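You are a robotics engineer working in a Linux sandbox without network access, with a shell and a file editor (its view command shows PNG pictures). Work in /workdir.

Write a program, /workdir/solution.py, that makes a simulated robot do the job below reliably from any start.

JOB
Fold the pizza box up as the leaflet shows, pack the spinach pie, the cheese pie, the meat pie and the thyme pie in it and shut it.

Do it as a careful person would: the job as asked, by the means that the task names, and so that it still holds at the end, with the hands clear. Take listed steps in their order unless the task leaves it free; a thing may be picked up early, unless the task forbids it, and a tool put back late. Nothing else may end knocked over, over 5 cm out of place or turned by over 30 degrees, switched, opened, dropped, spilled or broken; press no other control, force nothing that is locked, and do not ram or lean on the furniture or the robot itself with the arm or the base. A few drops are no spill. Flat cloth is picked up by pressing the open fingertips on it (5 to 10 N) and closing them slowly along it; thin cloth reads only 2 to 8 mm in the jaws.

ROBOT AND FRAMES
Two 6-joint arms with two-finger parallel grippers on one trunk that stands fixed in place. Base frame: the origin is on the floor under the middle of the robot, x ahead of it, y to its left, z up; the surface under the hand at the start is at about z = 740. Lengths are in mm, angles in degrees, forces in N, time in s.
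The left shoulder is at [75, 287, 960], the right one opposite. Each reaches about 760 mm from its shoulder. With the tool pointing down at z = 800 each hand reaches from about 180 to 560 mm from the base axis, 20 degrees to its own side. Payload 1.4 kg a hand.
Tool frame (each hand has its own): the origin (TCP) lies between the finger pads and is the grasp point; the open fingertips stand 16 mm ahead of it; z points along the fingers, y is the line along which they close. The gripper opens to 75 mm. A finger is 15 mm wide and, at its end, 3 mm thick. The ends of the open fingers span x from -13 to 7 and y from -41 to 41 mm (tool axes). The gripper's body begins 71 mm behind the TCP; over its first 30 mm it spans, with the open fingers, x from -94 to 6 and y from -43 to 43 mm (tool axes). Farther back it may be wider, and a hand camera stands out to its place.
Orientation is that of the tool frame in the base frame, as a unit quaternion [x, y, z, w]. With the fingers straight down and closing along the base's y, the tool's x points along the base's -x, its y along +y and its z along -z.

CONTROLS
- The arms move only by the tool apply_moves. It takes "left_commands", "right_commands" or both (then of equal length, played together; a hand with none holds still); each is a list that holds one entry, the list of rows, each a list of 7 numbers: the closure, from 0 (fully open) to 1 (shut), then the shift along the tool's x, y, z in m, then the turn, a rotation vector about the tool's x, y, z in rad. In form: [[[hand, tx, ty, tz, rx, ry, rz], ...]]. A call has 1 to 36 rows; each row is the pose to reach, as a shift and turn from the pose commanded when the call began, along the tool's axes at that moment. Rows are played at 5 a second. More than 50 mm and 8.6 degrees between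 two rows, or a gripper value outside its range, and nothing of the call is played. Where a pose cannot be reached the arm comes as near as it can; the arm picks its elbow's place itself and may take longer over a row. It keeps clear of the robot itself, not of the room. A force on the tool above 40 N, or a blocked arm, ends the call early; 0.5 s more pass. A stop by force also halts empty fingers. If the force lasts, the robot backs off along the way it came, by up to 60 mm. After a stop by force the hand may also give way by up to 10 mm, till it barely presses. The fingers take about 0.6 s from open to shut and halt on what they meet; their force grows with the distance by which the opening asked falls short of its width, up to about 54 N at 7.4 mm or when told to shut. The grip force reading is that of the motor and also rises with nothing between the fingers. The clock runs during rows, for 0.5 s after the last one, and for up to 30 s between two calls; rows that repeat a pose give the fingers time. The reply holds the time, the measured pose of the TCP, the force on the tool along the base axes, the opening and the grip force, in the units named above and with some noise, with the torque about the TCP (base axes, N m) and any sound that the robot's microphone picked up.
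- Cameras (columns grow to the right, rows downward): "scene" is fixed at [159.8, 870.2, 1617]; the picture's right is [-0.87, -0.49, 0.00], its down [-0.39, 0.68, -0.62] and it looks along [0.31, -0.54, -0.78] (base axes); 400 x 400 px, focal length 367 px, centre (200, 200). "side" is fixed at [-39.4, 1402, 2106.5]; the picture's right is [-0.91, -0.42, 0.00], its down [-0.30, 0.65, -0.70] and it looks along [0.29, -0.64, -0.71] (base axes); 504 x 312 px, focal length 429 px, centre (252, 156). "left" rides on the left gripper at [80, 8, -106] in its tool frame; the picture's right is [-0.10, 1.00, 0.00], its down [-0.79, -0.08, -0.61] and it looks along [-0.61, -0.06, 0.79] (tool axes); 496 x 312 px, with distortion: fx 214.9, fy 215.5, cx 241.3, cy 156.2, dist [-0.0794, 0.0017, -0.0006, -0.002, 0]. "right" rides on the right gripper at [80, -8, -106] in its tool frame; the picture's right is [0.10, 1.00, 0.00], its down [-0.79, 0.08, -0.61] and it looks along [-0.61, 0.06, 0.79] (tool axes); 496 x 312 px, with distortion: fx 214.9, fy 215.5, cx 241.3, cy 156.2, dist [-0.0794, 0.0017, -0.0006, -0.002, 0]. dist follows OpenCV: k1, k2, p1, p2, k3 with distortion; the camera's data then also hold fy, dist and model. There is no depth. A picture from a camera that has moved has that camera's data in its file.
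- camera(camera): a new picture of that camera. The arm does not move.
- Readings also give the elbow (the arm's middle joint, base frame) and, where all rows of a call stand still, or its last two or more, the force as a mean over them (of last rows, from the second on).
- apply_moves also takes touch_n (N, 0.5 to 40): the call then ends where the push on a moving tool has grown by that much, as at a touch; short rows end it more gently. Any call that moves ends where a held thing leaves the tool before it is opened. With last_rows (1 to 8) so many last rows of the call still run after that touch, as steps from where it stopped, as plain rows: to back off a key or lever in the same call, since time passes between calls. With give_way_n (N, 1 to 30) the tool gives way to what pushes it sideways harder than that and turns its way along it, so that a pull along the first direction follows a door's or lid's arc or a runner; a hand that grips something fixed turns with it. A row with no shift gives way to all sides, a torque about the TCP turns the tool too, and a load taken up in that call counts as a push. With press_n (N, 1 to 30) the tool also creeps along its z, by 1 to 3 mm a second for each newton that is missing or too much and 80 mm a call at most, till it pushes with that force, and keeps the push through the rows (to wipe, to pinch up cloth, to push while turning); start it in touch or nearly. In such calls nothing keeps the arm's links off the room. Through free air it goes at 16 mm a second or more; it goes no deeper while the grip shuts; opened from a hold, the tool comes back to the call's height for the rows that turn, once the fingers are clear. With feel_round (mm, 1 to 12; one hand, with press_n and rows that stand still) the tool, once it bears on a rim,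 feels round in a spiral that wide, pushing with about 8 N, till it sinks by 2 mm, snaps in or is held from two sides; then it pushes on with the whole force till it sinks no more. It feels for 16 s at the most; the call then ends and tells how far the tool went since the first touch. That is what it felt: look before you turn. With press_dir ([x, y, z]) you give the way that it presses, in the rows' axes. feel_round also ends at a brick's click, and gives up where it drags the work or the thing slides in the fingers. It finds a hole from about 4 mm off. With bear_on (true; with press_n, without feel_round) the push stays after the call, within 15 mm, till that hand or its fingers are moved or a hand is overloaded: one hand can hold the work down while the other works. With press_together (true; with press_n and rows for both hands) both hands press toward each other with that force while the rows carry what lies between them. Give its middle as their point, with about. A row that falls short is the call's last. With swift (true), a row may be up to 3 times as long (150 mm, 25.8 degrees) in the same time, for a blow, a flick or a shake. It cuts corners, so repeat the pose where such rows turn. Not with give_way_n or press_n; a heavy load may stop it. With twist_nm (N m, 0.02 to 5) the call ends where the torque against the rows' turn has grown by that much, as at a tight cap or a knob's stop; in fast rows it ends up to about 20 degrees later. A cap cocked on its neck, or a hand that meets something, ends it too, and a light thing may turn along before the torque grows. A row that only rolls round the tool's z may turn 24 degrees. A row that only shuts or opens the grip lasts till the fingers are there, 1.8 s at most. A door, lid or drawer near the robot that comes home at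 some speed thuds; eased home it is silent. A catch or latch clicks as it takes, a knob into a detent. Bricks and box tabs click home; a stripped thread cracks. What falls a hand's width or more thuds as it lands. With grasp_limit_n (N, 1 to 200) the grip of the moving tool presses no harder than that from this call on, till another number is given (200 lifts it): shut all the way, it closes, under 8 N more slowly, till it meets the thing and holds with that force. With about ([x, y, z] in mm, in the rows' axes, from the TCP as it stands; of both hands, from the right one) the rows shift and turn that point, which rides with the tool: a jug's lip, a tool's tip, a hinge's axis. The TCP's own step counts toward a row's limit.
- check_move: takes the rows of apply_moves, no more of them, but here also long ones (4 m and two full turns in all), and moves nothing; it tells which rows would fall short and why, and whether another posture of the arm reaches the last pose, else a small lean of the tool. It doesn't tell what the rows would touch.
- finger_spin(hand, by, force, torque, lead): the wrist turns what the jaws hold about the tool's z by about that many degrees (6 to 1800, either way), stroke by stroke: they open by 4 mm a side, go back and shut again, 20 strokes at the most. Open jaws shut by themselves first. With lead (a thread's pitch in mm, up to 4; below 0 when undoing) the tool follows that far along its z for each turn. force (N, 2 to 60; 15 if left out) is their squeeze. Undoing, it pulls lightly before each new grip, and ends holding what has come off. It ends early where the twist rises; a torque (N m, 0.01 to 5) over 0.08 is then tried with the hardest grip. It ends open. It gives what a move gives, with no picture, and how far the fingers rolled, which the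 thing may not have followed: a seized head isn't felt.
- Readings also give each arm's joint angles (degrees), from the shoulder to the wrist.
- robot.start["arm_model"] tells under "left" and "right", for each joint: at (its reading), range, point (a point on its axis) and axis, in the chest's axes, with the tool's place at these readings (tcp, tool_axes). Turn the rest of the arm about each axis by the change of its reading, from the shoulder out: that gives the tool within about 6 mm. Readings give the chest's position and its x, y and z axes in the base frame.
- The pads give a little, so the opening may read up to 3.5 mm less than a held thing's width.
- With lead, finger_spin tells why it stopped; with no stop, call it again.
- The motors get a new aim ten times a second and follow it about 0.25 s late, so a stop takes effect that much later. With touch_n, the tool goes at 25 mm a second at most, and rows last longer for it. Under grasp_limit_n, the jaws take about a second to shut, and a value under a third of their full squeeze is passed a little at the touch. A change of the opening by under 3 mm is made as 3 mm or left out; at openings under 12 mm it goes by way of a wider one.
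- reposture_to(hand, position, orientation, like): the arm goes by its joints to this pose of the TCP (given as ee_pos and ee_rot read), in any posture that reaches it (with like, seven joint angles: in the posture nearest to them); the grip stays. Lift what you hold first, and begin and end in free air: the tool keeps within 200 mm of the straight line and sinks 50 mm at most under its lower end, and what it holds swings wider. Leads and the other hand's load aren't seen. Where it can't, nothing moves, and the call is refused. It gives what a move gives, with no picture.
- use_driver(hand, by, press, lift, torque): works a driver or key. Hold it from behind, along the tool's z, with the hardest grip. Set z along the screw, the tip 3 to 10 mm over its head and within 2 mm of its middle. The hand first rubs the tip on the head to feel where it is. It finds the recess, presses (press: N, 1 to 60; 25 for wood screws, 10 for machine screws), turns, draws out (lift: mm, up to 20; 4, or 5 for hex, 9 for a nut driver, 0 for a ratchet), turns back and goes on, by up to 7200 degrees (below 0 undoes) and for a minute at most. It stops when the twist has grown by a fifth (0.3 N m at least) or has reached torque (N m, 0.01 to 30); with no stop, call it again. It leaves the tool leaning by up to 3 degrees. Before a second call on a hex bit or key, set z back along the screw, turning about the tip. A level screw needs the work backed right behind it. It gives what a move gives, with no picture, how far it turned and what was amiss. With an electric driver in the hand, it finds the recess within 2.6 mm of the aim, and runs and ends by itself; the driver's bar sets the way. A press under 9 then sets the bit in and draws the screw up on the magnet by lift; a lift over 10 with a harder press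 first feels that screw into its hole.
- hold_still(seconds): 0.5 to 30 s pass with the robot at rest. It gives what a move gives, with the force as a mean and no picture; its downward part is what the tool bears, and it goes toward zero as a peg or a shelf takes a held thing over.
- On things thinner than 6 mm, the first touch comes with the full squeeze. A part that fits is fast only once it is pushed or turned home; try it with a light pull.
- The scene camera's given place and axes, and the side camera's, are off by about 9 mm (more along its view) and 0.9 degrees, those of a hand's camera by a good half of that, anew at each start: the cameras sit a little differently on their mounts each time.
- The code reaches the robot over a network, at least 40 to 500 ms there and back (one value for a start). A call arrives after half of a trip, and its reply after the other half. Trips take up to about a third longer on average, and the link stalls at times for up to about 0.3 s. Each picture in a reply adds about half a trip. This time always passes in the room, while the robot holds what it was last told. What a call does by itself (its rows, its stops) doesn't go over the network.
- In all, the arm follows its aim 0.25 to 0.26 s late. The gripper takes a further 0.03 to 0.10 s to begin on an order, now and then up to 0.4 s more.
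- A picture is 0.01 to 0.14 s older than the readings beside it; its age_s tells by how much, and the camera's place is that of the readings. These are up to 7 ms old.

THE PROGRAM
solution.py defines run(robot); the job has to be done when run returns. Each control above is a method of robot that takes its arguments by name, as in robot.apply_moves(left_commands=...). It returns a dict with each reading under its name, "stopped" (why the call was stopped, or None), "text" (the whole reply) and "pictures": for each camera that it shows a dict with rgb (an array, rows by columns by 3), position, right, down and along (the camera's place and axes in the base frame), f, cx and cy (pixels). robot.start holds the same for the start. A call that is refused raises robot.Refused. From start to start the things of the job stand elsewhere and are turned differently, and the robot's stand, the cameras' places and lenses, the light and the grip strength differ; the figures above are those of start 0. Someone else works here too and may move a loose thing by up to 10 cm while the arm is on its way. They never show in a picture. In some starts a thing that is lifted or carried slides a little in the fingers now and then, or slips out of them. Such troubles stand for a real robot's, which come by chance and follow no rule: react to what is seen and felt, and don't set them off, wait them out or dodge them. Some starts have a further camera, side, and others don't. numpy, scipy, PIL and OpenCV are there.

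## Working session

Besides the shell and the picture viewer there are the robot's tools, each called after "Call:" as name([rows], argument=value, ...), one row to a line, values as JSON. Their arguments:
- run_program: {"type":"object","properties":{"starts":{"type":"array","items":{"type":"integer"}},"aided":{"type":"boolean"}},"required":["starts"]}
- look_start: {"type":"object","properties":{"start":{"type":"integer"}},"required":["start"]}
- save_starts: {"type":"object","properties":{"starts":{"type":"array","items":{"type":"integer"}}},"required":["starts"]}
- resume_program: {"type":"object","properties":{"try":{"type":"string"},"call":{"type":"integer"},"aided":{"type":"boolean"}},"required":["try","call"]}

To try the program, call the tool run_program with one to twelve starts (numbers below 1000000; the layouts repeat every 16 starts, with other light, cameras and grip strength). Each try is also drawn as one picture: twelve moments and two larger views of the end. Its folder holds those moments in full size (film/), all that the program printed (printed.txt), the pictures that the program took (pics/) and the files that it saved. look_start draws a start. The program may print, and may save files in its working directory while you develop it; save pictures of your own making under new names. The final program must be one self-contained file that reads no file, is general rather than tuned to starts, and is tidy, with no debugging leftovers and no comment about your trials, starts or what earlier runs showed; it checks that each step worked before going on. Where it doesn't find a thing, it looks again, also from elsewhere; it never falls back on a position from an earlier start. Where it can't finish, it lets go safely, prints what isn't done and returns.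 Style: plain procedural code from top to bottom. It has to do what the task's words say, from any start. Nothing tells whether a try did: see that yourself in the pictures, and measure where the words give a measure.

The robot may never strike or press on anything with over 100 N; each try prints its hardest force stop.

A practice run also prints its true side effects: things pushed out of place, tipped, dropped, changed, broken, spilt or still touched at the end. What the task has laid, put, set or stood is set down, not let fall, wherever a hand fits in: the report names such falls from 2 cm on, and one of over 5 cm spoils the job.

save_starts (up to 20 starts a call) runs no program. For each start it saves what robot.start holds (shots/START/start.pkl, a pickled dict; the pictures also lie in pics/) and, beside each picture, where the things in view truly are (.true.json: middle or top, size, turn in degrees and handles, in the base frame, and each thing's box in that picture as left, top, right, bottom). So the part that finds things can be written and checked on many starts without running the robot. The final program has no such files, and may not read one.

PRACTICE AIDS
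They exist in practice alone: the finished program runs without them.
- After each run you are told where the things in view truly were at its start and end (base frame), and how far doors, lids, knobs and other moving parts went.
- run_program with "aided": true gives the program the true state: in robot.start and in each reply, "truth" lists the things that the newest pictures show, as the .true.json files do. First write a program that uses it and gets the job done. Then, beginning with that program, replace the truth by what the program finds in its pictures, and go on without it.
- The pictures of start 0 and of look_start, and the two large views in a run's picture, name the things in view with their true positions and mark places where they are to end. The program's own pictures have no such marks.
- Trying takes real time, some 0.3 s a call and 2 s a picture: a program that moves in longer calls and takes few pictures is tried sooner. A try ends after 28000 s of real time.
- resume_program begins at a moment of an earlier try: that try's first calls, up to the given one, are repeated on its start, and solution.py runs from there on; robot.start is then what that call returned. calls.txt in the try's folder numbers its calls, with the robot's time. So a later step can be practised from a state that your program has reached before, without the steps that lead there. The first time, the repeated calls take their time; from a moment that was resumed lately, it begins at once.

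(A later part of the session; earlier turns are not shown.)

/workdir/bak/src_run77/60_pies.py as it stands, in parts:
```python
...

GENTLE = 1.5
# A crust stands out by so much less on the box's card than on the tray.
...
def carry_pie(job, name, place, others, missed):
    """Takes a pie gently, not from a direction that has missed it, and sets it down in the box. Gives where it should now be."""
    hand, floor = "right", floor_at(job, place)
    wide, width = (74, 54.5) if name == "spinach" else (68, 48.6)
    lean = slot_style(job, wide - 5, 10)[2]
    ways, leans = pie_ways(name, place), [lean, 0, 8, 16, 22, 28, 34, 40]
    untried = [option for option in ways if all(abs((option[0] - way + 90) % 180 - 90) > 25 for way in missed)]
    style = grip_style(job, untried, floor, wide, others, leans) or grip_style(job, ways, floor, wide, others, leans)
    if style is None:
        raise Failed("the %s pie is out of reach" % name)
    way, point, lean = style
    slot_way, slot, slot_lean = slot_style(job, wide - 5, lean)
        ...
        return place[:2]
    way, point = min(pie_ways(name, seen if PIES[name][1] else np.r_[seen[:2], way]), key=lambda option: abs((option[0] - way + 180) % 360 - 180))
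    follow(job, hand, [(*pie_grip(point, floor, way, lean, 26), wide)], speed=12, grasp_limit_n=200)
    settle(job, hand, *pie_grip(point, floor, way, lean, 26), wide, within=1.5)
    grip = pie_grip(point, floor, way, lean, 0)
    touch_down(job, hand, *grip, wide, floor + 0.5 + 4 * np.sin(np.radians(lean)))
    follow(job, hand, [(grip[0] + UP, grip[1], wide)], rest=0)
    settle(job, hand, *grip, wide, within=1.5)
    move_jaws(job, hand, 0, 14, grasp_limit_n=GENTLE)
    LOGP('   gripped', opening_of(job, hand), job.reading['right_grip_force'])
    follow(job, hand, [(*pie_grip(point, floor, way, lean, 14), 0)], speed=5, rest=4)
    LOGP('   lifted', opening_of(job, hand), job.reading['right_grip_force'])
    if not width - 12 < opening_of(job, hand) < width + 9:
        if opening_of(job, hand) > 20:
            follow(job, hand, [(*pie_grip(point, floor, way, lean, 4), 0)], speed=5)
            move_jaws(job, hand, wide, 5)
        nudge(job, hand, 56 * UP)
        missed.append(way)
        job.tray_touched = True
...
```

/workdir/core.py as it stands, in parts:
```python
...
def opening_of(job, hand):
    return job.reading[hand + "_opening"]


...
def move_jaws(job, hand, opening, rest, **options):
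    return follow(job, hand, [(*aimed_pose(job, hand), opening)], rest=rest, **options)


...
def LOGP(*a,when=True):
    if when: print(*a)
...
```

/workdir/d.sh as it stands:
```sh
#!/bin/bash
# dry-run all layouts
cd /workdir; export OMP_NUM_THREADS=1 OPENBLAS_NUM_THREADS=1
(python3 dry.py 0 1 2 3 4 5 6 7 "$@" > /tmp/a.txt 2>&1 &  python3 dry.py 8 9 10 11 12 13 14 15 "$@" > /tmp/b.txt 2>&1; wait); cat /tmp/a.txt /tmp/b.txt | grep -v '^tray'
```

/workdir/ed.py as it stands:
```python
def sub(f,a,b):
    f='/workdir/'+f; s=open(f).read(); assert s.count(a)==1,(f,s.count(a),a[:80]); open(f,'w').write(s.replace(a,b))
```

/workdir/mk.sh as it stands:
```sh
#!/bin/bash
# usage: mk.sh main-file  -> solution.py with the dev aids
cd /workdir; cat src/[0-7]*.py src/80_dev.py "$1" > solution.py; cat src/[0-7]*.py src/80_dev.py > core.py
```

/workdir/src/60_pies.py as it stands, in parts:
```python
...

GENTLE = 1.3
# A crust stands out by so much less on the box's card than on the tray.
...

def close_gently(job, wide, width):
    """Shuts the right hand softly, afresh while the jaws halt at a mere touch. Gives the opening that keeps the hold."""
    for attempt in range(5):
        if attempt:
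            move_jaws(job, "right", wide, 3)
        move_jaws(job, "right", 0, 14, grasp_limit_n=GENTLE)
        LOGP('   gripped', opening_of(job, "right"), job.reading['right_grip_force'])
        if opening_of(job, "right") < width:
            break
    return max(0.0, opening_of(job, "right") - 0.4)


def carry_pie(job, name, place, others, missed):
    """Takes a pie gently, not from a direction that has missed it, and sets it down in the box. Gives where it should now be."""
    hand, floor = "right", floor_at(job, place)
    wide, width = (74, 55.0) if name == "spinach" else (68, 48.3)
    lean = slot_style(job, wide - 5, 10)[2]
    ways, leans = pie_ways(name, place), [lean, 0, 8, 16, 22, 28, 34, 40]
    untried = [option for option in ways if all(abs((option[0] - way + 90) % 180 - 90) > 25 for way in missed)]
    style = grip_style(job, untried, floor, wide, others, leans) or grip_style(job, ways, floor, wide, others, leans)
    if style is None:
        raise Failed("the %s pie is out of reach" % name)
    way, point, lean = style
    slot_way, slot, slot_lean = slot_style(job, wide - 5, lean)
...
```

```bash
cd /workdir && cp bak/src_run77/60_pies.py src/60_pies.py && python3 - <<'E'
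from ed import sub
f='src/60_pies.py'
sub(f,'GENTLE = 1.5','GENTLE = 1.3')
sub(f,'''def carry_pie(job''','''def close_gently(job, wide, width):
    """Shuts the right hand softly on a pie, afresh as long as the jaws halt at a mere touch."""
    for attempt in range(5):
        if attempt:
            move_jaws(job, "right", wide, 3)
        move_jaws(job, "right", 0, 14, grasp_limit_n=GENTLE)
        LOGP('   gripped', opening_of(job, "right"), job.reading['right_grip_force'])
        if opening_of(job, "right") < width:
            return


def carry_pie(job''')
sub(f,'(74, 54.5) if name == "spinach" else (68, 48.6)','(74, 55.0) if name == "spinach" else (68, 48.3)')
sub(f,'''    move_jaws(job, hand, 0, 14, grasp_limit_n=GENTLE)
    LOGP('   gripped', opening_of(job, hand), job.reading['right_grip_force'])
''','''    close_gently(job, wide, width)
''')
E
sed -n '/^def fold_ears/,/^def /p' src/50_steps.py | head -5; grep -n "^def " src/50_steps.py | tr '\n' ' ' | sed 's/def //g; s/([^)]*)://g'; cat src/70_job.py
```

```text
3:level 7:heading 11:at 15:supposing 26:observe(job, *cameras, views=(), guesses=()): 42:recheck(job, hand, guesses=()): 49:unsettle 55:view_from 70:facing 76:survey(job, *spots, way=None, distance=250, guesses=()): 88:park 92:calibrate 103:felt_height 113:touch_down 126:tap 142:feel_table_edge 168:hinge 176:rising 180:jaws 186:flap_site 207:pinning_site 216:clamping_site 224:straddle 243:pinned 249:pin 255:leave 262:pinch_flap 287:fork_pose 295:grip_depth 299:press_flap 316:stand_flap 344:rest_angle 349:raise_flap 376:room_at 382:support_at 388:best_place 401:wall_grip 407:shift_box(job, wish, needs=()): 447:hold_box 471:facing_from 477:let_go 484:ear_grip 493:fold_ear 529:toward 534:stage 539:lifting_stage 548:leaning_stage 556:between 561:rolling_pose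 571:clamp_side 595:weigh_down 609:arch_stage 614:get_under 628:roll_through 637:roll_front 674:squeeze_front 697:press_ridge 716:latch_front 732:lid_point 739:raise_back 774:poking_pose 783:guard_front 800:shut_lid 855:look_at_lid # ---------------------------------------------------------------- the job

WALL_PLACE, FAR_WALL_PLACE, FRONT_PLACE = (398, 230, 2), (380, 230, 2), (385, 120, 6)
SIDES = ("near side", "far side")
EARS = ("near back ear", "far back ear", "far front ear", "near front ear")


def find_blank(job):
    """Finds the flat blank, and learns from looking at it how the left arm truly stands."""
    job.x[:3] = 430, 200, 0
    for spot in (None, (430, 250), (400, 450), (480, 50)):
        if spot:
            park(job, "right")
            view_from(job, "left", level(spot, 0), 420)
        views = look(job, "scene", "left") if spot else look(job, "scene")
        place, score = max((find_box(job, view) for view in views), key=lambda found: found[1])
        fit = supposing(job, views, list(zip(range(3), (30, 30, 4), place)))
        if score > 0.4 and fit.share > 0.5:
            break
    else:
        raise Failed("the blank is not to be found")
    job.x, job.P = fit.x, fit.P
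    calibrate(job, "left", [(0, 60, 330, 0, 0), (0, 200, 300, 50, 0), (0, -60, 300, -60, 0),
                            (-40, 30, 260, -90, 10), (-40, 30, 260, 90, 10)])
    job.far_limit = placed(panel_frames(job.x[BOX]), EDGE_PANEL, EDGE_POINT)[:, 0].max() + 55


def make_room(job):
    park(job, "left")
    calibrate(job, "right", [(0, -150, 330, 0, 0), (0, -170, 280, 40, 10)])
    locate_tray(job)
    feel_table_edge(job)
    park(job, "left")
    clear_tray(job)
    park(job, "right")


def look_at_sides(job):
    """Tells if both side walls stand."""
    survey(job, (0, 0), guesses=[[(CREASE[name], 8, angle)] for name in SIDES for angle in (5, 30, 55)])
    return all(job.x[CREASE[name]] > 62 for name in SIDES)


def raise_sides(job):
    if job.setbacks:
        look_at_sides(job)
    first, second = SIDES if job.x[0] >= 400 else SIDES[::-1]
    raise_flap(job, first, 50)
    for name in (second, first):
        raise_flap(job, name, *((84, FAR_WALL_PLACE) if name == "far side" else (68, WALL_PLACE)))
    if not look_at_sides(job):
        raise Failed("a side wall does not stay up")


def fold_ears(job):
    if job.setbacks and not look_at_sides(job):
        raise_sides(job)
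    shift_box(job, WALL_PLACE)
    survey(job, (0, 200), way=90)
    calibrate(job, "right", [(0, -120, 330, 0, 0), (0, -150, 280, -60, 0), (0, -120, 280, 50, 10), (0, -60, 260, -50, 20)])
    for u, swing, names in ((-62, 0, EARS[:3]), (62, 15, EARS[3:])):
        names = [name for name in names if job.x[CREASE[name]] < 70]
        if names:
            hold = hold_box(job, "right", [(u, -195)], facing_from(job, "right", u, -195) + swing, (34, 25), 16)
            for name in names:
                fold_ear(job, name)
            survey(job, (0, 100), way=0)
            let_go(job, "right", hold)
    park(job, "right")


def look_at_front(job):
    """Tells if the front wall stands rolled over."""
    for name, angle in (("front", 89.5), ("top", 84), ("inner", 95), ("near side", 89), ("far side", 89)):
        loosen(job, CREASE[name], 1, angle)
    survey(job, (0, -60), way=0, guesses=[
        [(CREASE[name], 10, angle) for name, angle in zip(("front", "top", "inner"), angles)]
        for angles in ((5, 3, 3), (25, 3, 3), (50, 3, 3), (50, 55, 45), (50, 30, 85), (88, 70, 85))])
    front, top, inner = (job.x[CREASE[name]] for name in ("front", "top", "inner"))
    return front > 80 and (job.clicks >= 2 or front + top + inner > 260)


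def fold_front(job):
    if job.setbacks and not look_at_front(job):
        job.clicks = 0
    shift_box(job, FRONT_PLACE, [(-100, 45)])
    clamp = clamp_side(job)
    latch_front(job, roll_front(job, clamp))
    park(job, "right")
    let_go(job, "left", clamp)
    if not look_at_front(job):
        raise Failed("the front wall does not stay rolled over")


def raise_lid_flaps(job):
    survey(job, (0, 250))
    for name, least in (("near wing", 87), ("far wing", 87), ("flap", 81)):
        raise_flap(job, name, least, FRONT_PLACE)


def raise_back_wall(job):
    shift_box(job, FRONT_PLACE)
    park(job, "left")
    hold = hold_box(job, "right", [(45, 0), (30, 0), (10, 0), (0, -20)], 88, (35, 28), 13)
    raise_back(job)
    let_go(job, "right", hold)
    park(job, "right")
    survey(job, (0, 200), way=0, distance=330, guesses=[[(CREASE["back"], 6, angle)] for angle in (5, 48)])
    if job.x[CREASE["back"]] < 12:
        raise Failed("the back wall does not stay up")


def pack_pies(job):
    park(job, "left")
    for name in PIES:
        pack_pie(job, name)
    park(job, "right")


def shut_box(job):
    survey(job, (0, 200), way=0, distance=330, guesses=LID_GUESSES if job.setbacks else ())
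    shut_lid(job, guard_front(job))
    park(job, "right")
    if not look_at_lid(job):
        raise Failed("the lid is not shut")


def check_lid(job):
    if not look_at_lid(job):
        shut_box(job)


def tidy_up(job):
    park(job, "left")
    return_tray(job)
    park(job, "right")


def draw_back(job, hand):
    """Eases a hand's push, lets go and lifts it clear."""
    (p, R), opening = pose(job, hand), min(opening_of(job, hand) + 20, 75)

    def poses_of(style):
        return [(p + (style[0], 0, 80), lean_back(job, hand, p, style[1]) @ R, opening)]

    style = choose(job, hand, [(out, lean) for out in (0, 20, 40) for lean in (0, 12, -12)], poses_of, 10) or (0, 0)
    follow(job, hand, [(p, R, job.grip[hand])], sliding=True, leeway=True)
    move_jaws(job, hand, opening, 4, leeway=True)
    follow(job, hand, [(p + 30 * UP, R, opening), *poses_of(style)], leeway=True)


def back_off(job):
    """Lets go of whatever the hands hold, takes them away and looks again."""
    for hand in HANDS[::-1]:
        try:
            for height in (130, 70):
                if pose(job, hand)[0][2] < TABLE + height:
                    draw_back(job, hand)
            park(job, hand)
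        except (Failed, job.robot.Refused) as trouble:
            print("The %s hand could not draw back: %s." % (hand, trouble))
    unsettle(job, 8, 3)
    observe(job, "scene", "left")


STEPS = [("find the blank", find_blank), ("make room", make_room), ("raise the side walls", raise_sides),
         ("fold the ears in", fold_ears), ("roll the front wall over", fold_front),
         ("raise the lid's wings and flap", raise_lid_flaps), ("raise the back wall", raise_back_wall),
         ("pack the pies", pack_pies), ("shut the lid", shut_box)]
```

```bash
cd /workdir && grep -h -i -E "fail|does not|not stay|force|blocked" runs/07[67]_start*/log.txt | sed 's/#[0-9]*//; s/[0-9.]\+/N/g' | cut -c1-110 | sort | uniq -c | sort -rn | head -20; grep -n -i -E "fail|does not|not stay" runs/07[67]_start*/log.txt | cut -c1-150
```

```text
     15 == kept N failed
      7 FAILED the front wall's tabs do not click home ['fold_front', 'latch_front']
      4     row N (left hand): the force on the tool passed its limit at N N (the readings are from after the stop)
      3 FAILED the near front ear does not stay in ['fold_ears', 'fold_ear']
      3 FAILED the inner wall does not go down ['fold_front', 'latch_front', 'squeeze_front']
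      3 Could not roll the front wall over: the inner wall does not go downN
      3 Could not fold the ears in: the near front ear does not stay inN
      2 FAILED left hand would fall short: row N, N (row N: the arm would meet the robot's body; short by N mm and N d
      1    nw pinch -N,-N tilt N/N op N   #N row N (left hand): the force on the tool passed its limit at N N (the rea
      1    fs stand N,N tilt N/N op N  #N fs parted N,N tilt N/N op N   #N row N (left hand): the arm was blocked (han
runs/076_start101/log.txt:46:FAILED left hand would fall short: row 8, 9 (row 8: the arm would meet the robot's body; short by 4.0 mm and 3.0 degrees;
runs/076_start101/log.txt:47:== kept 585 failed
runs/076_start105/log.txt:52:FAILED the front wall's tabs do not click home ['fold_front', 'latch_front']
runs/076_start105/log.txt:53:== kept 522 failed
runs/076_start105/log.txt:82:FAILED the front wall's tabs do not click home ['fold_front', 'latch_front']
runs/076_start105/log.txt:83:== kept 670 failed
runs/076_start105/log.txt:113:FAILED the front wall's tabs do not click home ['fold_front', 'latch_front']
runs/076_start105/log.txt:114:== kept 835 failed
runs/076_start105/log.txt:144:FAILED the front wall's tabs do not click home ['fold_front', 'latch_front']
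runs/076_start105/log.txt:145:== kept 994 failed
runs/076_start105/log.txt:175:FAILED the front wall's tabs do not click home ['fold_front', 'latch_front']
runs/076_start105/log.txt:176:== kept 1155 failed
runs/076_start110/log.txt:24:Could not fold the ears in: the near front ear does not stay in.
runs/076_start110/log.txt:25:FAILED the near front ear does not stay in ['fold_ears', 'fold_ear']
runs/076_start110/log.txt:26:== kept 521 failed
runs/076_start110/log.txt:29:Could not fold the ears in: the near front ear does not stay in.
runs/076_start110/log.txt:30:FAILED the near front ear does not stay in ['fold_ears', 'fold_ear']
runs/076_start110/log.txt:31:== kept 581 failed
runs/076_start117/log.txt:48:FAILED left hand would fall short: row 8, 9 (row 8: the arm would meet the robot's body; short by 6.0 mm and 5.0 degrees;
runs/076_start117/log.txt:49:== kept 582 failed
runs/076_start99/log.txt:54:FAILED the front wall's tabs do not click home ['fold_front', 'latch_front']
runs/076_start99/log.txt:55:== kept 620 failed
runs/076_start99/log.txt:76:Could not roll the front wall over: the inner wall does not go down.
runs/076_start99/log.txt:77:FAILED the inner wall does not go down ['fold_front', 'latch_front', 'squeeze_front']
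runs/076_start99/log.txt:78:== kept 690 failed
runs/076_start99/log.txt:113:FAILED the front wall's tabs do not click home ['fold_front', 'latch_front']
runs/076_start99/log.txt:114:== kept 867 failed
runs/076_start99/log.txt:135:Could not roll the front wall over: the inner wall does not go down.
runs/076_start99/log.txt:136:FAILED the inner wall does not go down ['fold_front', 'latch_front', 'squeeze_front']
runs/076_start99/log.txt:137:== kept 954 failed
runs/076_start99/log.txt:158:Could not roll the front wall over: the inner wall does not go down.
runs/076_start99/log.txt:159:FAILED the inner wall does not go down ['fold_front', 'latch_front', 'squeeze_front']
runs/076_start99/log.txt:160:== kept 1039 failed
runs/077_start108/log.txt:19:Could not fold the ears in: the near front ear does not stay in.
runs/077_start108/log.txt:20:FAILED the near front ear does not stay in ['fold_ears', 'fold_ear']
runs/077_start108/log.txt:21:== kept 387 failed
```

```bash
cd /workdir && ./mk.sh m1.py && ./d.sh 2>&1 | tail -18 | cut -c1-120; cat m1.py
```

```text
0 ok 1003s/7c; 1 ok 1125s/8c; 2 ok 1119s/8c; 3 ok 1111s/9c; 4 ok 988s/6c; 5 ok 998s/9c; 6 ok 1050s/7c; 7 ok 1022s/6c; 8 
import traceback,time,sys
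FIRST,LAST=0,99
done=[]
def DONE(job,words):
    k=([w for w,_ in STEPS0]+["put the tray back",words]).index(words)
    if k>1: TELL(job,words)
    keep(job,'%d t=%.0f'%(k,job.reading['time'])); done.append(k)
    if k>=LAST: raise SystemExit
def FAILED(job,e):
    print("FAILED",str(e)[:150],[(f.name) for f in traceback.extract_tb(e.__traceback__)][1:]); done.append('F(%s)'%str(e)[:40])
    if 'DRY' in globals() and not os.environ.get('RETRY'): raise SystemExit
    keep(job,'failed')
STEPS0=list(STEPS); _run=run; _begin=begin
def begin(robot):
    if isinstance(robot,Spy): return _begin(robot)
    return spy_begin(robot) if FIRST==0 or 'DRY' in globals() else resumed(robot)
def run(robot):
    out=sys.stdout
    if 'DRY' not in globals(): sys.stdout=open('log.txt','w',buffering=1); STEPS[:]=STEPS0[FIRST:]
    try: _run(robot)
    except SystemExit: pass
    finally:
        dump(); sys.stdout=out
        if 'DRY' not in globals(): print(*done)
```

Call:
run_program(starts=[132,133,134,135,136,137,138,139,140,141,142,143])

```text
start 132: the program ran to its end; ended at 1336 s after 1046 calls; force stops 0; side effects: none; picture: runs/080_start132/film.png
truly, at the start (base frame, mm): pizza box middle [386.0, 135.0, 741.0], turned 20.0 degrees; spinach pie middle [414.0, -330.0, 754.0], turned 28.0 degrees; pizza box inside top [385.0, 137.0, 743.0], turned 20.0 degrees; cheese pie middle [451.0, -221.0, 753.0], turned -160.0 degrees; meat pie middle [487.0, -303.0, 753.0], turned 19.0 degrees; thyme pie middle [380.0, -252.0, 753.0], turned 32.0 degrees; pizza box left front ear middle [315.0, -27.0, 741.0], turned to -0.0 degrees (shut 90.0, open 0.0); pizza box left side middle [271.0, 92.0, 741.0], turned to 0.0 degrees (shut 90.0, open 0.0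); pizza box front wall middle [431.0, 15.0, 741.0], turned to -0.0 degrees (shut 90.0, open 0.0); pizza box wall top middle [441.0, -13.0, 741.0], turned to -0.0 degrees (shut 90.0, open 0.0); pizza box inner wall middle [451.0, -41.0, 741.0], turned to 0.0 degrees (shut 90.0, open 0.0); pizza box left back ear middle [226.0, 212.0, 741.0], turned to 0.0 degrees (shut 90.0, open 0.0); small baking tin middle [434.0, -278.0, 746.0], turned 24.0 degrees; pizza box back wall middle [341.0, 255.0, 741.0], turned to -0.0 degrees (shut 90.0, open 0.0); pizza box right front ear middle [546.0, 58.0, 741.0], turned to -0.0 degrees (shut 90.0, open 0.0); pizza box right side middle [502.0, 178.0, 741.0], turned to 0.0 degrees (shut 90.0, open 0.0)
truly, at the end (base frame, mm): pizza box middle [389.0, 122.0, 741.0], turned 7.0 degrees; spinach pie middle [413.0, 161.0, 753.0], turned 52.0 degrees; pizza box inside top [388.0, 124.0, 743.0], turned 7.0 degrees; cheese pie middle [342.0, 152.0, 752.0], turned -124.0 degrees; meat pie middle [423.0, 89.0, 752.0], turned 51.0 degrees; thyme pie middle [353.0, 83.0, 752.0], turned 84.0 degrees; small baking tin middle [434.0, -278.0, 746.0], turned 24.0 degrees; pizza box back wall middle [376.0, 224.0, 768.0], turned to 87.7 degrees (shut 90.0, open 0.0); pizza box left back ear middle [310.0, 211.0, 768.0], turned to 89.5 degrees (shut 90.0, open 0.0); pizza box right back ear middle [443.0, 228.0, 768.0], turned to 89.5 degrees (shut 90.0, open 0.0); pizza box lid middle [388.0, 129.0, 792.0], turned to 93.8 degrees (shut 90.0, open 0.0); pizza box left lid wing middle [297.0, 115.0, 771.0], turned to 89.8 degrees (shut 90.0, open 0.0); pizza box right lid wing middle [480.0, 138.0, 771.0], turned to 89.2 degrees (shut 90.0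, open 0.0); pizza box left side middle [293.0, 110.0, 768.0], turned to 89.6 degrees (shut 90.0, open 0.0); pizza box right side middle [484.0, 134.0, 768.0], turned to 89.6 degrees (shut 90.0, open 0.0); pizza box wall top middle [401.0, 24.0, 794.0], turned to 93.2 degrees (shut 90.0, open 0.0)
truly, parts that move: pizza box left front ear turns from 90 (shut) to 0 (open) degrees: -0 at the start, -8.2 to 145.6 on the way, 89.6 at the end; pizza box left side turns from 90 (shut) to 0 (open) degrees: 0 at the start, 0 to 140 on the way, 89.6 at the end; pizza box front wall turns from 90 (shut) to 0 (open) degrees: -0 at the start, -0.1 to 90.5 on the way, 89.5 at the end; pizza box wall top turns from 90 (shut) to 0 (open) degrees: -0 at the start, -0.3 to 97.9 on the way, 93.2 at the end; pizza box inner wall turns from 90 (shut) to 0 (open) degrees: 0 at the start, 0 to 110.8 on the way, 86 at the end; pizza box left back ear turns from 90 (shut) to 0 (open) degrees: 0 at the start, -8.5 to 145.1 on the way, 89.5 at the end; pizza box back wall turns from 90 (shut) to 0 (open) degrees: -0 at the start, -0.8 to 87.7 on the way, 87.7 at the end; pizza box right front ear turns from 90 (shut) to 0 (open) degrees: -0 at the start, -34.7 to 145.6 on the way, 89.6 at the end
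0 1 2 3 4 5 6 7 8 9 10

start 133: the program ran to its end; ended at 1633 s after 1405 calls; force stops 0; side effects: none; picture: runs/080_start133/film.png
truly, at the start (base frame, mm): pizza box middle [290.0, 152.0, 741.0], turned 6.0 degrees; spinach pie middle [331.0, -185.0, 754.0], turned -139.0 degrees; pizza box inside top [290.0, 154.0, 743.0], turned 6.0 degrees; cheese pie middle [319.0, -300.0, 753.0], turned 33.0 degrees; meat pie middle [265.0, -228.0, 753.0], turned -148.0 degrees; thyme pie middle [382.0, -253.0, 753.0], turned -135.0 degrees; pizza box front wall middle [303.0, 25.0, 741.0], turned to -0.0 degrees (shut 90.0, open 0.0); small baking tin middle [323.0, -241.0, 746.0], turned -143.0 degrees; pizza box wall top middle [306.0, -5.0, 741.0], turned to -0.0 degrees (shut 90.0, open 0.0); pizza box inner wall middle [309.0, -34.0, 741.0], turned to 0.0 degrees (shut 90.0, open 0.0); pizza box left front ear middle [181.0, 13.0, 741.0], turned to -0.0 degrees (shut 90.0, open 0.0); pizza box right front ear middle [426.0, 38.0, 741.0], turned to -0.0 degrees (shut 90.0, open 0.0); pizza box left side middle [168.0, 140.0, 741.0], turned to 0.0 degrees (shut 90.0, open 0.0); pizza box right side middle [413.0, 165.0, 741.0], turned to 0.0 degrees (shut 90.0, open 0.0); pizza box back wall middle [278.0, 280.0, 741.0], turned to -0.0 degrees (shut 90.0, open 0.0); pizza box left back ear middle [155.0, 267.0, 741.0], turned to 0.0 degrees (shut 90.0, open 0.0)
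truly, at the end (base frame, mm): pizza box middle [375.0, 107.0, 741.0], turned 6.0 degrees; spinach pie middle [403.0, 145.0, 753.0], turned -123.0 degrees; pizza box inside top [375.0, 109.0, 743.0], turned 6.0 degrees; cheese pie middle [329.0, 137.0, 752.0], turned 83.0 degrees; meat pie middle [409.0, 75.0, 752.0], turned -39.0 degrees; thyme pie middle [337.0, 67.0, 752.0], turned -84.0 degrees; small baking tin middle [326.0, -244.0, 746.0], turned -143.0 degrees; pizza box back wall middle [364.0, 209.0, 768.0], turned to 87.7 degrees (shut 90.0, open 0.0); pizza box right back ear middle [431.0, 213.0, 768.0], turned to 89.5 degrees (shut 90.0, open 0.0); pizza box left back ear middle [297.0, 198.0, 768.0], turned to 89.5 degrees (shut 90.0, open 0.0); pizza box lid middle [374.0, 114.0, 791.0], turned to 94.2 degrees (shut 90.0, open 0.0); pizza box right lid wing middle [466.0, 122.0, 770.0], turned to 90.5 degrees (shut 90.0, open 0.0); pizza box left lid wing middle [283.0, 101.0, 770.0], turned to 89.0 degrees (shut 90.0, open 0.0); pizza box right side middle [471.0, 118.0, 768.0], turned to 89.6 degrees (shut 90.0, open 0.0); pizza box left side middle [279.0, 97.0, 768.0], turned to 89.6 degrees (shut 90.0, open 0.0); pizza box wall top middle [386.0, 9.0, 794.0], turned to 93.5 degrees (shut 90.0, open 0.0)
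truly, parts that move: pizza box front wall turns from 90 (shut) to 0 (open) degrees: -0 at the start, -0.8 to 90.5 on the way, 89.5 at the end; pizza box wall top turns from 90 (shut) to 0 (open) degrees: -0 at the start, -0.3 to 97 on the way, 93.5 at the end; pizza box inner wall turns from 90 (shut) to 0 (open) degrees: 0 at the start, 0 to 110.3 on the way, 85.7 at the end; pizza box left front ear turns from 90 (shut) to 0 (open) degrees: -0 at the start, -9.6 to 145.4 on the way, 89.6 at the end; pizza box right front ear turns from 90 (shut) to 0 (open) degrees: -0 at the start, -20.1 to 145.7 on the way, 89.6 at the end; pizza box left side turns from 90 (shut) to 0 (open) degrees: 0 at the start, 0 to 140.6 on the way, 89.6 at the end; pizza box right side turns from 90 (shut) to 0 (open) degrees: 0 at the start, 0 to 146.2 on the way, 89.6 at the end; pizza box back wall turns from 90 (shut) to 0 (open) degrees: -0 at the start, -2.4 to 87.7 on the way, 87.7 at the end
0 1 2 3 4 5 6 7 8 9 10

start 134: the program ran to its end; ended at 1687 s after 1234 calls; force stops 0; side effects: none; picture: runs/080_start134/film.png
truly, at the start (base frame, mm): pizza box middle [338.0, 367.0, 741.0], turned 17.0 degrees; spinach pie middle [380.0, -98.0, 754.0], turned 47.0 degrees; pizza box inside top [338.0, 368.0, 743.0], turned 17.0 degrees; cheese pie middle [380.0, 18.0, 753.0], turned -141.0 degrees; meat pie middle [441.0, -48.0, 753.0], turned 38.0 degrees; thyme pie middle [323.0, -35.0, 753.0], turned 51.0 degrees; pizza box left front ear middle [258.0, 209.0, 741.0], turned to -0.0 degrees (shut 90.0, open 0.0); pizza box front wall middle [376.0, 244.0, 741.0], turned to -0.0 degrees (shut 90.0, open 0.0); pizza box wall top middle [385.0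, 216.0, 741.0], turned to -0.0 degrees (shut 90.0, open 0.0); pizza box inner wall middle [393.0, 187.0, 741.0], turned to -0.0 degrees (shut 90.0, open 0.0); pizza box left side middle [221.0, 331.0, 741.0], turned to 0.0 degrees (shut 90.0, open 0.0); small baking tin middle [382.0, -42.0, 746.0], turned 43.0 degrees; pizza box right front ear middle [493.0, 281.0, 741.0], turned to -0.0 degrees (shut 90.0, open 0.0); pizza box right side middle [456.0, 403.0, 741.0], turned to 0.0 degrees (shut 90.0, open 0.0); pizza box left back ear middle [184.0, 453.0, 741.0], turned to 0.0 degrees (shut 90.0, open 0.0); pizza box back wall middle [301.0, 489.0, 741.0], turned to -0.0 degrees (shut 90.0, open 0.0)
truly, at the end (base frame, mm): pizza box middle [380.0, 224.0, 741.0], turned 9.0 degrees; spinach pie middle [402.0, 260.0, 753.0], turned 59.0 degrees; pizza box inside top [380.0, 226.0, 743.0], turned 9.0 degrees; thyme pie middle [343.0, 182.0, 752.0], turned 90.0 degrees; pizza box back wall middle [365.0, 326.0, 768.0], turned to 87.7 degrees (shut 90.0, open 0.0); pizza box left back ear middle [299.0, 312.0, 768.0], turned to 89.5 degrees (shut 90.0, open 0.0); pizza box right back ear middle [432.0, 332.0, 768.0], turned to 89.5 degrees (shut 90.0, open 0.0); pizza box lid middle [379.0, 231.0, 793.0], turned to 93.3 degrees (shut 90.0, open 0.0); pizza box left lid wing middle [289.0, 214.0, 772.0], turned to 89.6 degrees (shut 90.0, open 0.0); pizza box left side middle [285.0, 210.0, 768.0], turned to 89.7 degrees (shut 90.0, open 0.0); pizza box right lid wing middle [471.0, 242.0, 772.0], turned to 90.4 degrees (shut 90.0, open 0.0); pizza box right side middle [476.0, 239.0, 768.0], turned to 89.6 degrees (shut 90.0, open 0.0); pizza box wall top middle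 [395.0, 127.0, 794.0], turned to 93.3 degrees (shut 90.0, open 0.0); pizza box lid flap middle [394.0, 135.0, 769.0], turned to 86.5 degrees (shut 90.0, open 0.0); pizza box inner wall middle [395.0, 131.0, 768.0], turned to 85.9 degrees (shut 90.0, open 0.0); pizza box front wall middle [396.0, 124.0, 768.0], turned to 89.5 degrees (shut 90.0, open 0.0)
truly, parts that move: pizza box left front ear turns from 90 (shut) to 0 (open) degrees: -0 at the start, -7.2 to 145.4 on the way, 89.6 at the end; pizza box front wall turns from 90 (shut) to 0 (open) degrees: -0 at the start, -0.5 to 90.6 on the way, 89.5 at the end; pizza box wall top turns from 90 (shut) to 0 (open) degrees: -0 at the start, -0.2 to 97.7 on the way, 93.3 at the end; pizza box inner wall turns from 90 (shut) to 0 (open) degrees: -0 at the start, -0 to 109.5 on the way, 85.9 at the end; pizza box left side turns from 90 (shut) to 0 (open) degrees: 0 at the start, 0 to 139.5 on the way, 89.7 at the end; pizza box right front ear turns from 90 (shut) to 0 (open) degrees: -0 at the start, -11.1 to 145.2 on the way, 89.6 at the end; pizza box right side turns from 90 (shut) to 0 (open) degrees: 0 at the start, 0 to 142.8 on the way, 89.6 at the end; pizza box left back ear turns from 90 (shut) to 0 (open) degrees: 0 at the start, -7.4 to 144.8 on the way, 89.5 at the end
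0 1 2 3 4 5 6 7 8 9 10

start 135: the program ran to its end; ended at 1343 s after 1160 calls; force stops 0; side effects: none; picture: runs/080_start135/film.png
truly, at the start (base frame, mm): pizza box middle [378.0, 158.0, 741.0], turned -20.0 degrees; spinach pie middle [419.0, -172.0, 754.0], turned -114.0 degrees; pizza box inside top [378.0, 160.0, 743.0], turned -20.0 degrees; cheese pie middle [457.0, -281.0, 753.0], turned 58.0 degrees; meat pie middle [377.0, -238.0, 753.0], turned -123.0 degrees; thyme pie middle [494.0, -212.0, 753.0], turned -110.0 degrees; small baking tin middle [436.0, -225.0, 746.0], turned -118.0 degrees; pizza box front wall middle [335.0, 37.0, 741.0], turned to -0.0 degrees (shut 90.0, open 0.0); pizza box left side middle [262.0, 199.0, 741.0], turned to 0.0 degrees (shut 90.0, open 0.0); pizza box wall top middle [325.0, 9.0, 741.0], turned to -0.0 degrees (shut 90.0, open 0.0); pizza box left front ear middle [219.0, 79.0, 741.0], turned to -0.0 degrees (shut 90.0, open 0.0); pizza box inner wall middle [315.0, -19.0, 741.0], turned to 0.0 degrees (shut 90.0, open 0.0); pizza box right side middle [494.0, 117.0, 741.0], turned to 0.0 degrees (shut 90.0, open 0.0); pizza box right front ear middle [451.0, -4.0, 741.0], turned to -0.0 degrees (shut 90.0, open 0.0); pizza box back wall middle [421.0, 279.0, 741.0], turned to -0.0 degrees (shut 90.0, open 0.0); pizza box left back ear middle [305.0, 319.0, 741.0], turned to 0.0 degrees (shut 90.0, open 0.0)
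truly, at the end (base frame, mm): pizza box middle [386.0, 119.0, 741.0], turned 9.0 degrees; spinach pie middle [409.0, 159.0, 753.0], turned -126.0 degrees; cheese pie middle [340.0, 150.0, 752.0], turned 95.0 degrees; meat pie middle [424.0, 88.0, 752.0], turned -123.0 degrees; thyme pie middle [352.0, 79.0, 752.0], turned -72.0 degrees; pizza box back wall middle [371.0, 220.0, 768.0], turned to 87.6 degrees (shut 90.0, open 0.0); small baking tin middle [436.0, -225.0, 746.0], turned -118.0 degrees; pizza box lid middle [385.0, 126.0, 794.0], turned to 92.8 degrees (shut 90.0, open 0.0); pizza box right lid wing middle [477.0, 136.0, 773.0], turned to 89.8 degrees (shut 90.0, open 0.0); pizza box left lid wing middle [294.0, 108.0, 773.0], turned to 89.2 degrees (shut 90.0, open 0.0); pizza box right side middle [482.0, 133.0, 768.0], turned to 89.5 degrees (shut 90.0, open 0.0); pizza box left side middle [290.0, 104.0, 768.0], turned to 89.5 degrees (shut 90.0, open 0.0); pizza box wall top middle [401.0, 21.0, 794.0], turned to 92.4 degrees (shut 90.0, open 0.0); pizza box lid flap middle [400.0, 29.0, 771.0], turned to 86.9 degrees (shut 90.0, open 0.0); pizza box inner wall middle [400.0, 25.0, 768.0], turned to 86.9 degrees (shut 90.0, open 0.0); pizza box front wall middle [401.0, 18.0, 768.0], turned to 89.5 degrees (shut 90.0, open 0.0)
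truly, parts that move: pizza box front wall turns from 90 (shut) to 0 (open) degrees: -0 at the start, -0.2 to 90.6 on the way, 89.5 at the end; pizza box left side turns from 90 (shut) to 0 (open) degrees: 0 at the start, 0 to 139.9 on the way, 89.5 at the end; pizza box wall top turns from 90 (shut) to 0 (open) degrees: -0 at the start, -0.2 to 96.7 on the way, 92.4 at the end; pizza box left front ear turns from 90 (shut) to 0 (open) degrees: -0 at the start, -8 to 145.2 on the way, 89.6 at the end; pizza box inner wall turns from 90 (shut) to 0 (open) degrees: 0 at the start, 0 to 108.5 on the way, 86.9 at the end; pizza box right side turns from 90 (shut) to 0 (open) degrees: 0 at the start, 0 to 137.7 on the way, 89.5 at the end; pizza box right front ear turns from 90 (shut) to 0 (open) degrees: -0 at the start, -4.5 to 145.7 on the way, 89.6 at the end; pizza box back wall turns from 90 (shut) to 0 (open) degrees: -0 at the start, -0.4 to 87.6 on the way, 87.6 at the end
0 1 2 3 4 5 6 7 8 9 10

start 136: the program ran to its end; ended at 1759 s after 1131 calls; force stops 0; side effects: none; picture: runs/080_start136/film.png
truly, at the start (base frame, mm): pizza box middle [335.0, 235.0, 741.0], turned 23.0 degrees; spinach pie middle [466.0, -114.0, 754.0], turned 140.0 degrees; pizza box inside top [335.0, 236.0, 743.0], turned 23.0 degrees; cheese pie middle [351.0, -122.0, 753.0], turned -48.0 degrees; meat pie middle [413.0, -57.0, 753.0], turned 131.0 degrees; thyme pie middle [407.0, -176.0, 753.0], turned 144.0 degrees; small baking tin middle [410.0, -116.0, 746.0], turned 136.0 degrees; pizza box left side middle [222.0, 187.0, 741.0], turned to 0.0 degrees (shut 90.0, open 0.0); pizza box left front ear middle [272.0, 69.0, 741.0], turned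 to -0.0 degrees (shut 90.0, open 0.0); pizza box front wall middle [385.0, 116.0, 741.0], turned to -0.0 degrees (shut 90.0, open 0.0); pizza box wall top middle [397.0, 89.0, 741.0], turned to -0.0 degrees (shut 90.0, open 0.0); pizza box inner wall middle [408.0, 62.0, 741.0], turned to -0.0 degrees (shut 90.0, open 0.0); pizza box left back ear middle [172.0, 304.0, 741.0], turned to 0.0 degrees (shut 90.0, open 0.0); pizza box back wall middle [285.0, 353.0, 741.0], turned to -0.0 degrees (shut 90.0, open 0.0); pizza box right side middle [449.0, 283.0, 741.0], turned to 0.0 degrees (shut 90.0, open 0.0); pizza box right front ear middle [498.0, 165.0, 741.0], turned to -0.0 degrees (shut 90.0, open 0.0)
truly, at the end (base frame, mm): pizza box middle [394.0, 149.0, 741.0], turned 6.0 degrees; spinach pie middle [423.0, 178.0, 753.0], turned 172.0 degrees; pizza box inside top [394.0, 151.0, 743.0], turned 6.0 degrees; cheese pie middle [351.0, 183.0, 752.0], turned 3.0 degrees; meat pie middle [429.0, 115.0, 752.0], turned 139.0 degrees; thyme pie middle [355.0, 104.0, 752.0], turned -165.0 degrees; pizza box back wall middle [383.0, 251.0, 768.0], turned to 87.6 degrees (shut 90.0, open 0.0); pizza box left back ear middle [317.0, 240.0, 768.0], turned to 89.5 degrees (shut 90.0, open 0.0); pizza box right back ear middle [450.0, 255.0, 768.0], turned to 89.5 degrees (shut 90.0, open 0.0); pizza box lid middle [393.0, 156.0, 794.0], turned to 92.4 degrees (shut 90.0, open 0.0); pizza box left lid wing middle [302.0, 143.0, 773.0], turned to 89.9 degrees (shut 90.0, open 0.0); pizza box left side middle [298.0, 138.0, 768.0], turned to 89.8 degrees (shut 90.0, open 0.0); pizza box right lid wing middle [485.0, 163.0, 773.0], turned to 90.2 degrees (shut 90.0,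 open 0.0); pizza box right side middle [490.0, 160.0, 768.0], turned to 89.7 degrees (shut 90.0, open 0.0); small baking tin middle [418.0, -121.0, 746.0], turned 136.0 degrees; box leaflet middle [649.0, 257.0, 873.0], turned -98.0 degrees
truly, parts that move: pizza box left side turns from 90 (shut) to 0 (open) degrees: 0 at the start, 0 to 140.5 on the way, 89.8 at the end; pizza box left front ear turns from 90 (shut) to 0 (open) degrees: -0 at the start, -9.4 to 145 on the way, 89.6 at the end; pizza box front wall turns from 90 (shut) to 0 (open) degrees: -0 at the start, -0.5 to 90.5 on the way, 89.5 at the end; pizza box wall top turns from 90 (shut) to 0 (open) degrees: -0 at the start, -0.3 to 97.1 on the way, 93.6 at the end; pizza box inner wall turns from 90 (shut) to 0 (open) degrees: -0 at the start, -0 to 109.7 on the way, 85.6 at the end; pizza box left back ear turns from 90 (shut) to 0 (open) degrees: 0 at the start, -9.6 to 144.9 on the way, 89.5 at the end; pizza box back wall turns from 90 (shut) to 0 (open) degrees: -0 at the start, -1.8 to 87.7 on the way, 87.6 at the end; pizza box right side turns from 90 (shut) to 0 (open) degrees: 0 at the start, 0 to 144.7 on the way, 89.7 at the end
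0 1 2 3 4 5 6 7 8 9 10

start 137: the program ran to its end; ended at 1396 s after 1133 calls; force stops 0; side effects: none; picture: runs/080_start137/film.png
truly, at the start (base frame, mm): pizza box middle [359.0, 180.0, 741.0], turned 1.0 degrees; spinach pie middle [542.0, -238.0, 754.0], turned 141.0 degrees; pizza box inside top [359.0, 182.0, 743.0], turned 1.0 degrees; cheese pie middle [427.0, -247.0, 753.0], turned -47.0 degrees; meat pie middle [489.0, -181.0, 753.0], turned 132.0 degrees; thyme pie middle [484.0, -300.0, 753.0], turned 145.0 degrees; pizza box front wall middle [360.0, 52.0, 741.0], turned to -0.0 degrees (shut 90.0, open 0.0); pizza box left front ear middle [237.0, 51.0, 741.0], turned to -0.0 degrees (shut 90.0, open 0.0); pizza box wall top middle [361.0, 22.0, 741.0], turned to -0.0 degrees (shut 90.0, open 0.0); pizza box left side middle [236.0, 179.0, 741.0], turned to 0.0 degrees (shut 90.0, open 0.0); pizza box inner wall middle [361.0, -7.0, 741.0], turned to 0.0 degrees (shut 90.0, open 0.0); pizza box right front ear middle [483.0, 54.0, 741.0], turned to -0.0 degrees (shut 90.0, open 0.0); pizza box right side middle [482.0, 181.0, 741.0], turned to 0.0 degrees (shut 90.0, open 0.0); pizza box back wall middle [358.0, 308.0, 741.0], turned to -0.0 degrees (shut 90.0, open 0.0); pizza box left back ear middle [235.0, 307.0, 741.0], turned to 0.0 degrees (shut 90.0, open 0.0); pizza box right back ear middle [481.0, 309.0, 741.0], turned to 0.0 degrees (shut 90.0, open 0.0)
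truly, at the end (base frame, mm): pizza box middle [374.0, 124.0, 741.0], turned 7.0 degrees; spinach pie middle [405.0, 158.0, 753.0], turned 172.0 degrees; pizza box inside top [373.0, 126.0, 743.0], turned 7.0 degrees; cheese pie middle [325.0, 152.0, 752.0], turned 21.0 degrees; meat pie middle [409.0, 93.0, 752.0], turned 142.0 degrees; thyme pie middle [338.0, 83.0, 752.0], turned -162.0 degrees; pizza box back wall middle [360.0, 226.0, 768.0], turned to 87.7 degrees (shut 90.0, open 0.0); pizza box left back ear middle [294.0, 213.0, 768.0], turned to 89.5 degrees (shut 90.0, open 0.0); pizza box right back ear middle [428.0, 230.0, 768.0], turned to 89.5 degrees (shut 90.0, open 0.0); small baking tin middle [486.0, -241.0, 746.0], turned 137.0 degrees; pizza box lid middle [373.0, 131.0, 791.0], turned to 94.1 degrees (shut 90.0, open 0.0); pizza box left lid wing middle [282.0, 116.0, 770.0], turned to 89.5 degrees (shut 90.0, open 0.0); pizza box right lid wing middle [465.0, 140.0, 770.0], turned to 88.1 degrees (shut 90.0, open 0.0); pizza box left side middle [278.0, 112.0, 768.0], turned to 89.7 degrees (shut 90.0, open 0.0); pizza box right side middle [469.0, 137.0, 768.0], turned to 89.7 degrees (shut 90.0, open 0.0); pizza box wall top middle [386.0, 26.0, 794.0], turned to 94.2 degrees (shut 90.0, open 0.0)
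truly, parts that move: pizza box front wall turns from 90 (shut) to 0 (open) degrees: -0 at the start, -0.8 to 90.5 on the way, 89.5 at the end; pizza box left front ear turns from 90 (shut) to 0 (open) degrees: -0 at the start, -2.9 to 145.1 on the way, 89.6 at the end; pizza box wall top turns from 90 (shut) to 0 (open) degrees: -0 at the start, -0.3 to 97.1 on the way, 94.2 at the end; pizza box left side turns from 90 (shut) to 0 (open) degrees: 0 at the start, 0 to 136.3 on the way, 89.7 at the end; pizza box inner wall turns from 90 (shut) to 0 (open) degrees: 0 at the start, 0 to 108.5 on the way, 85 at the end; pizza box right front ear turns from 90 (shut) to 0 (open) degrees: -0 at the start, -27.8 to 145.4 on the way, 89.6 at the end; pizza box right side turns from 90 (shut) to 0 (open) degrees: 0 at the start, 0 to 147.9 on the way, 89.7 at the end; pizza box back wall turns from 90 (shut) to 0 (open) degrees: -0 at the start, -0.6 to 90.5 on the way, 87.7 at the end
0 1 2 3 4 5 6 7 8 9 10

start 138: the program ran to its end; ended at 1575 s after 1210 calls; force stops 0; side effects: none; picture: runs/080_start138/film.png
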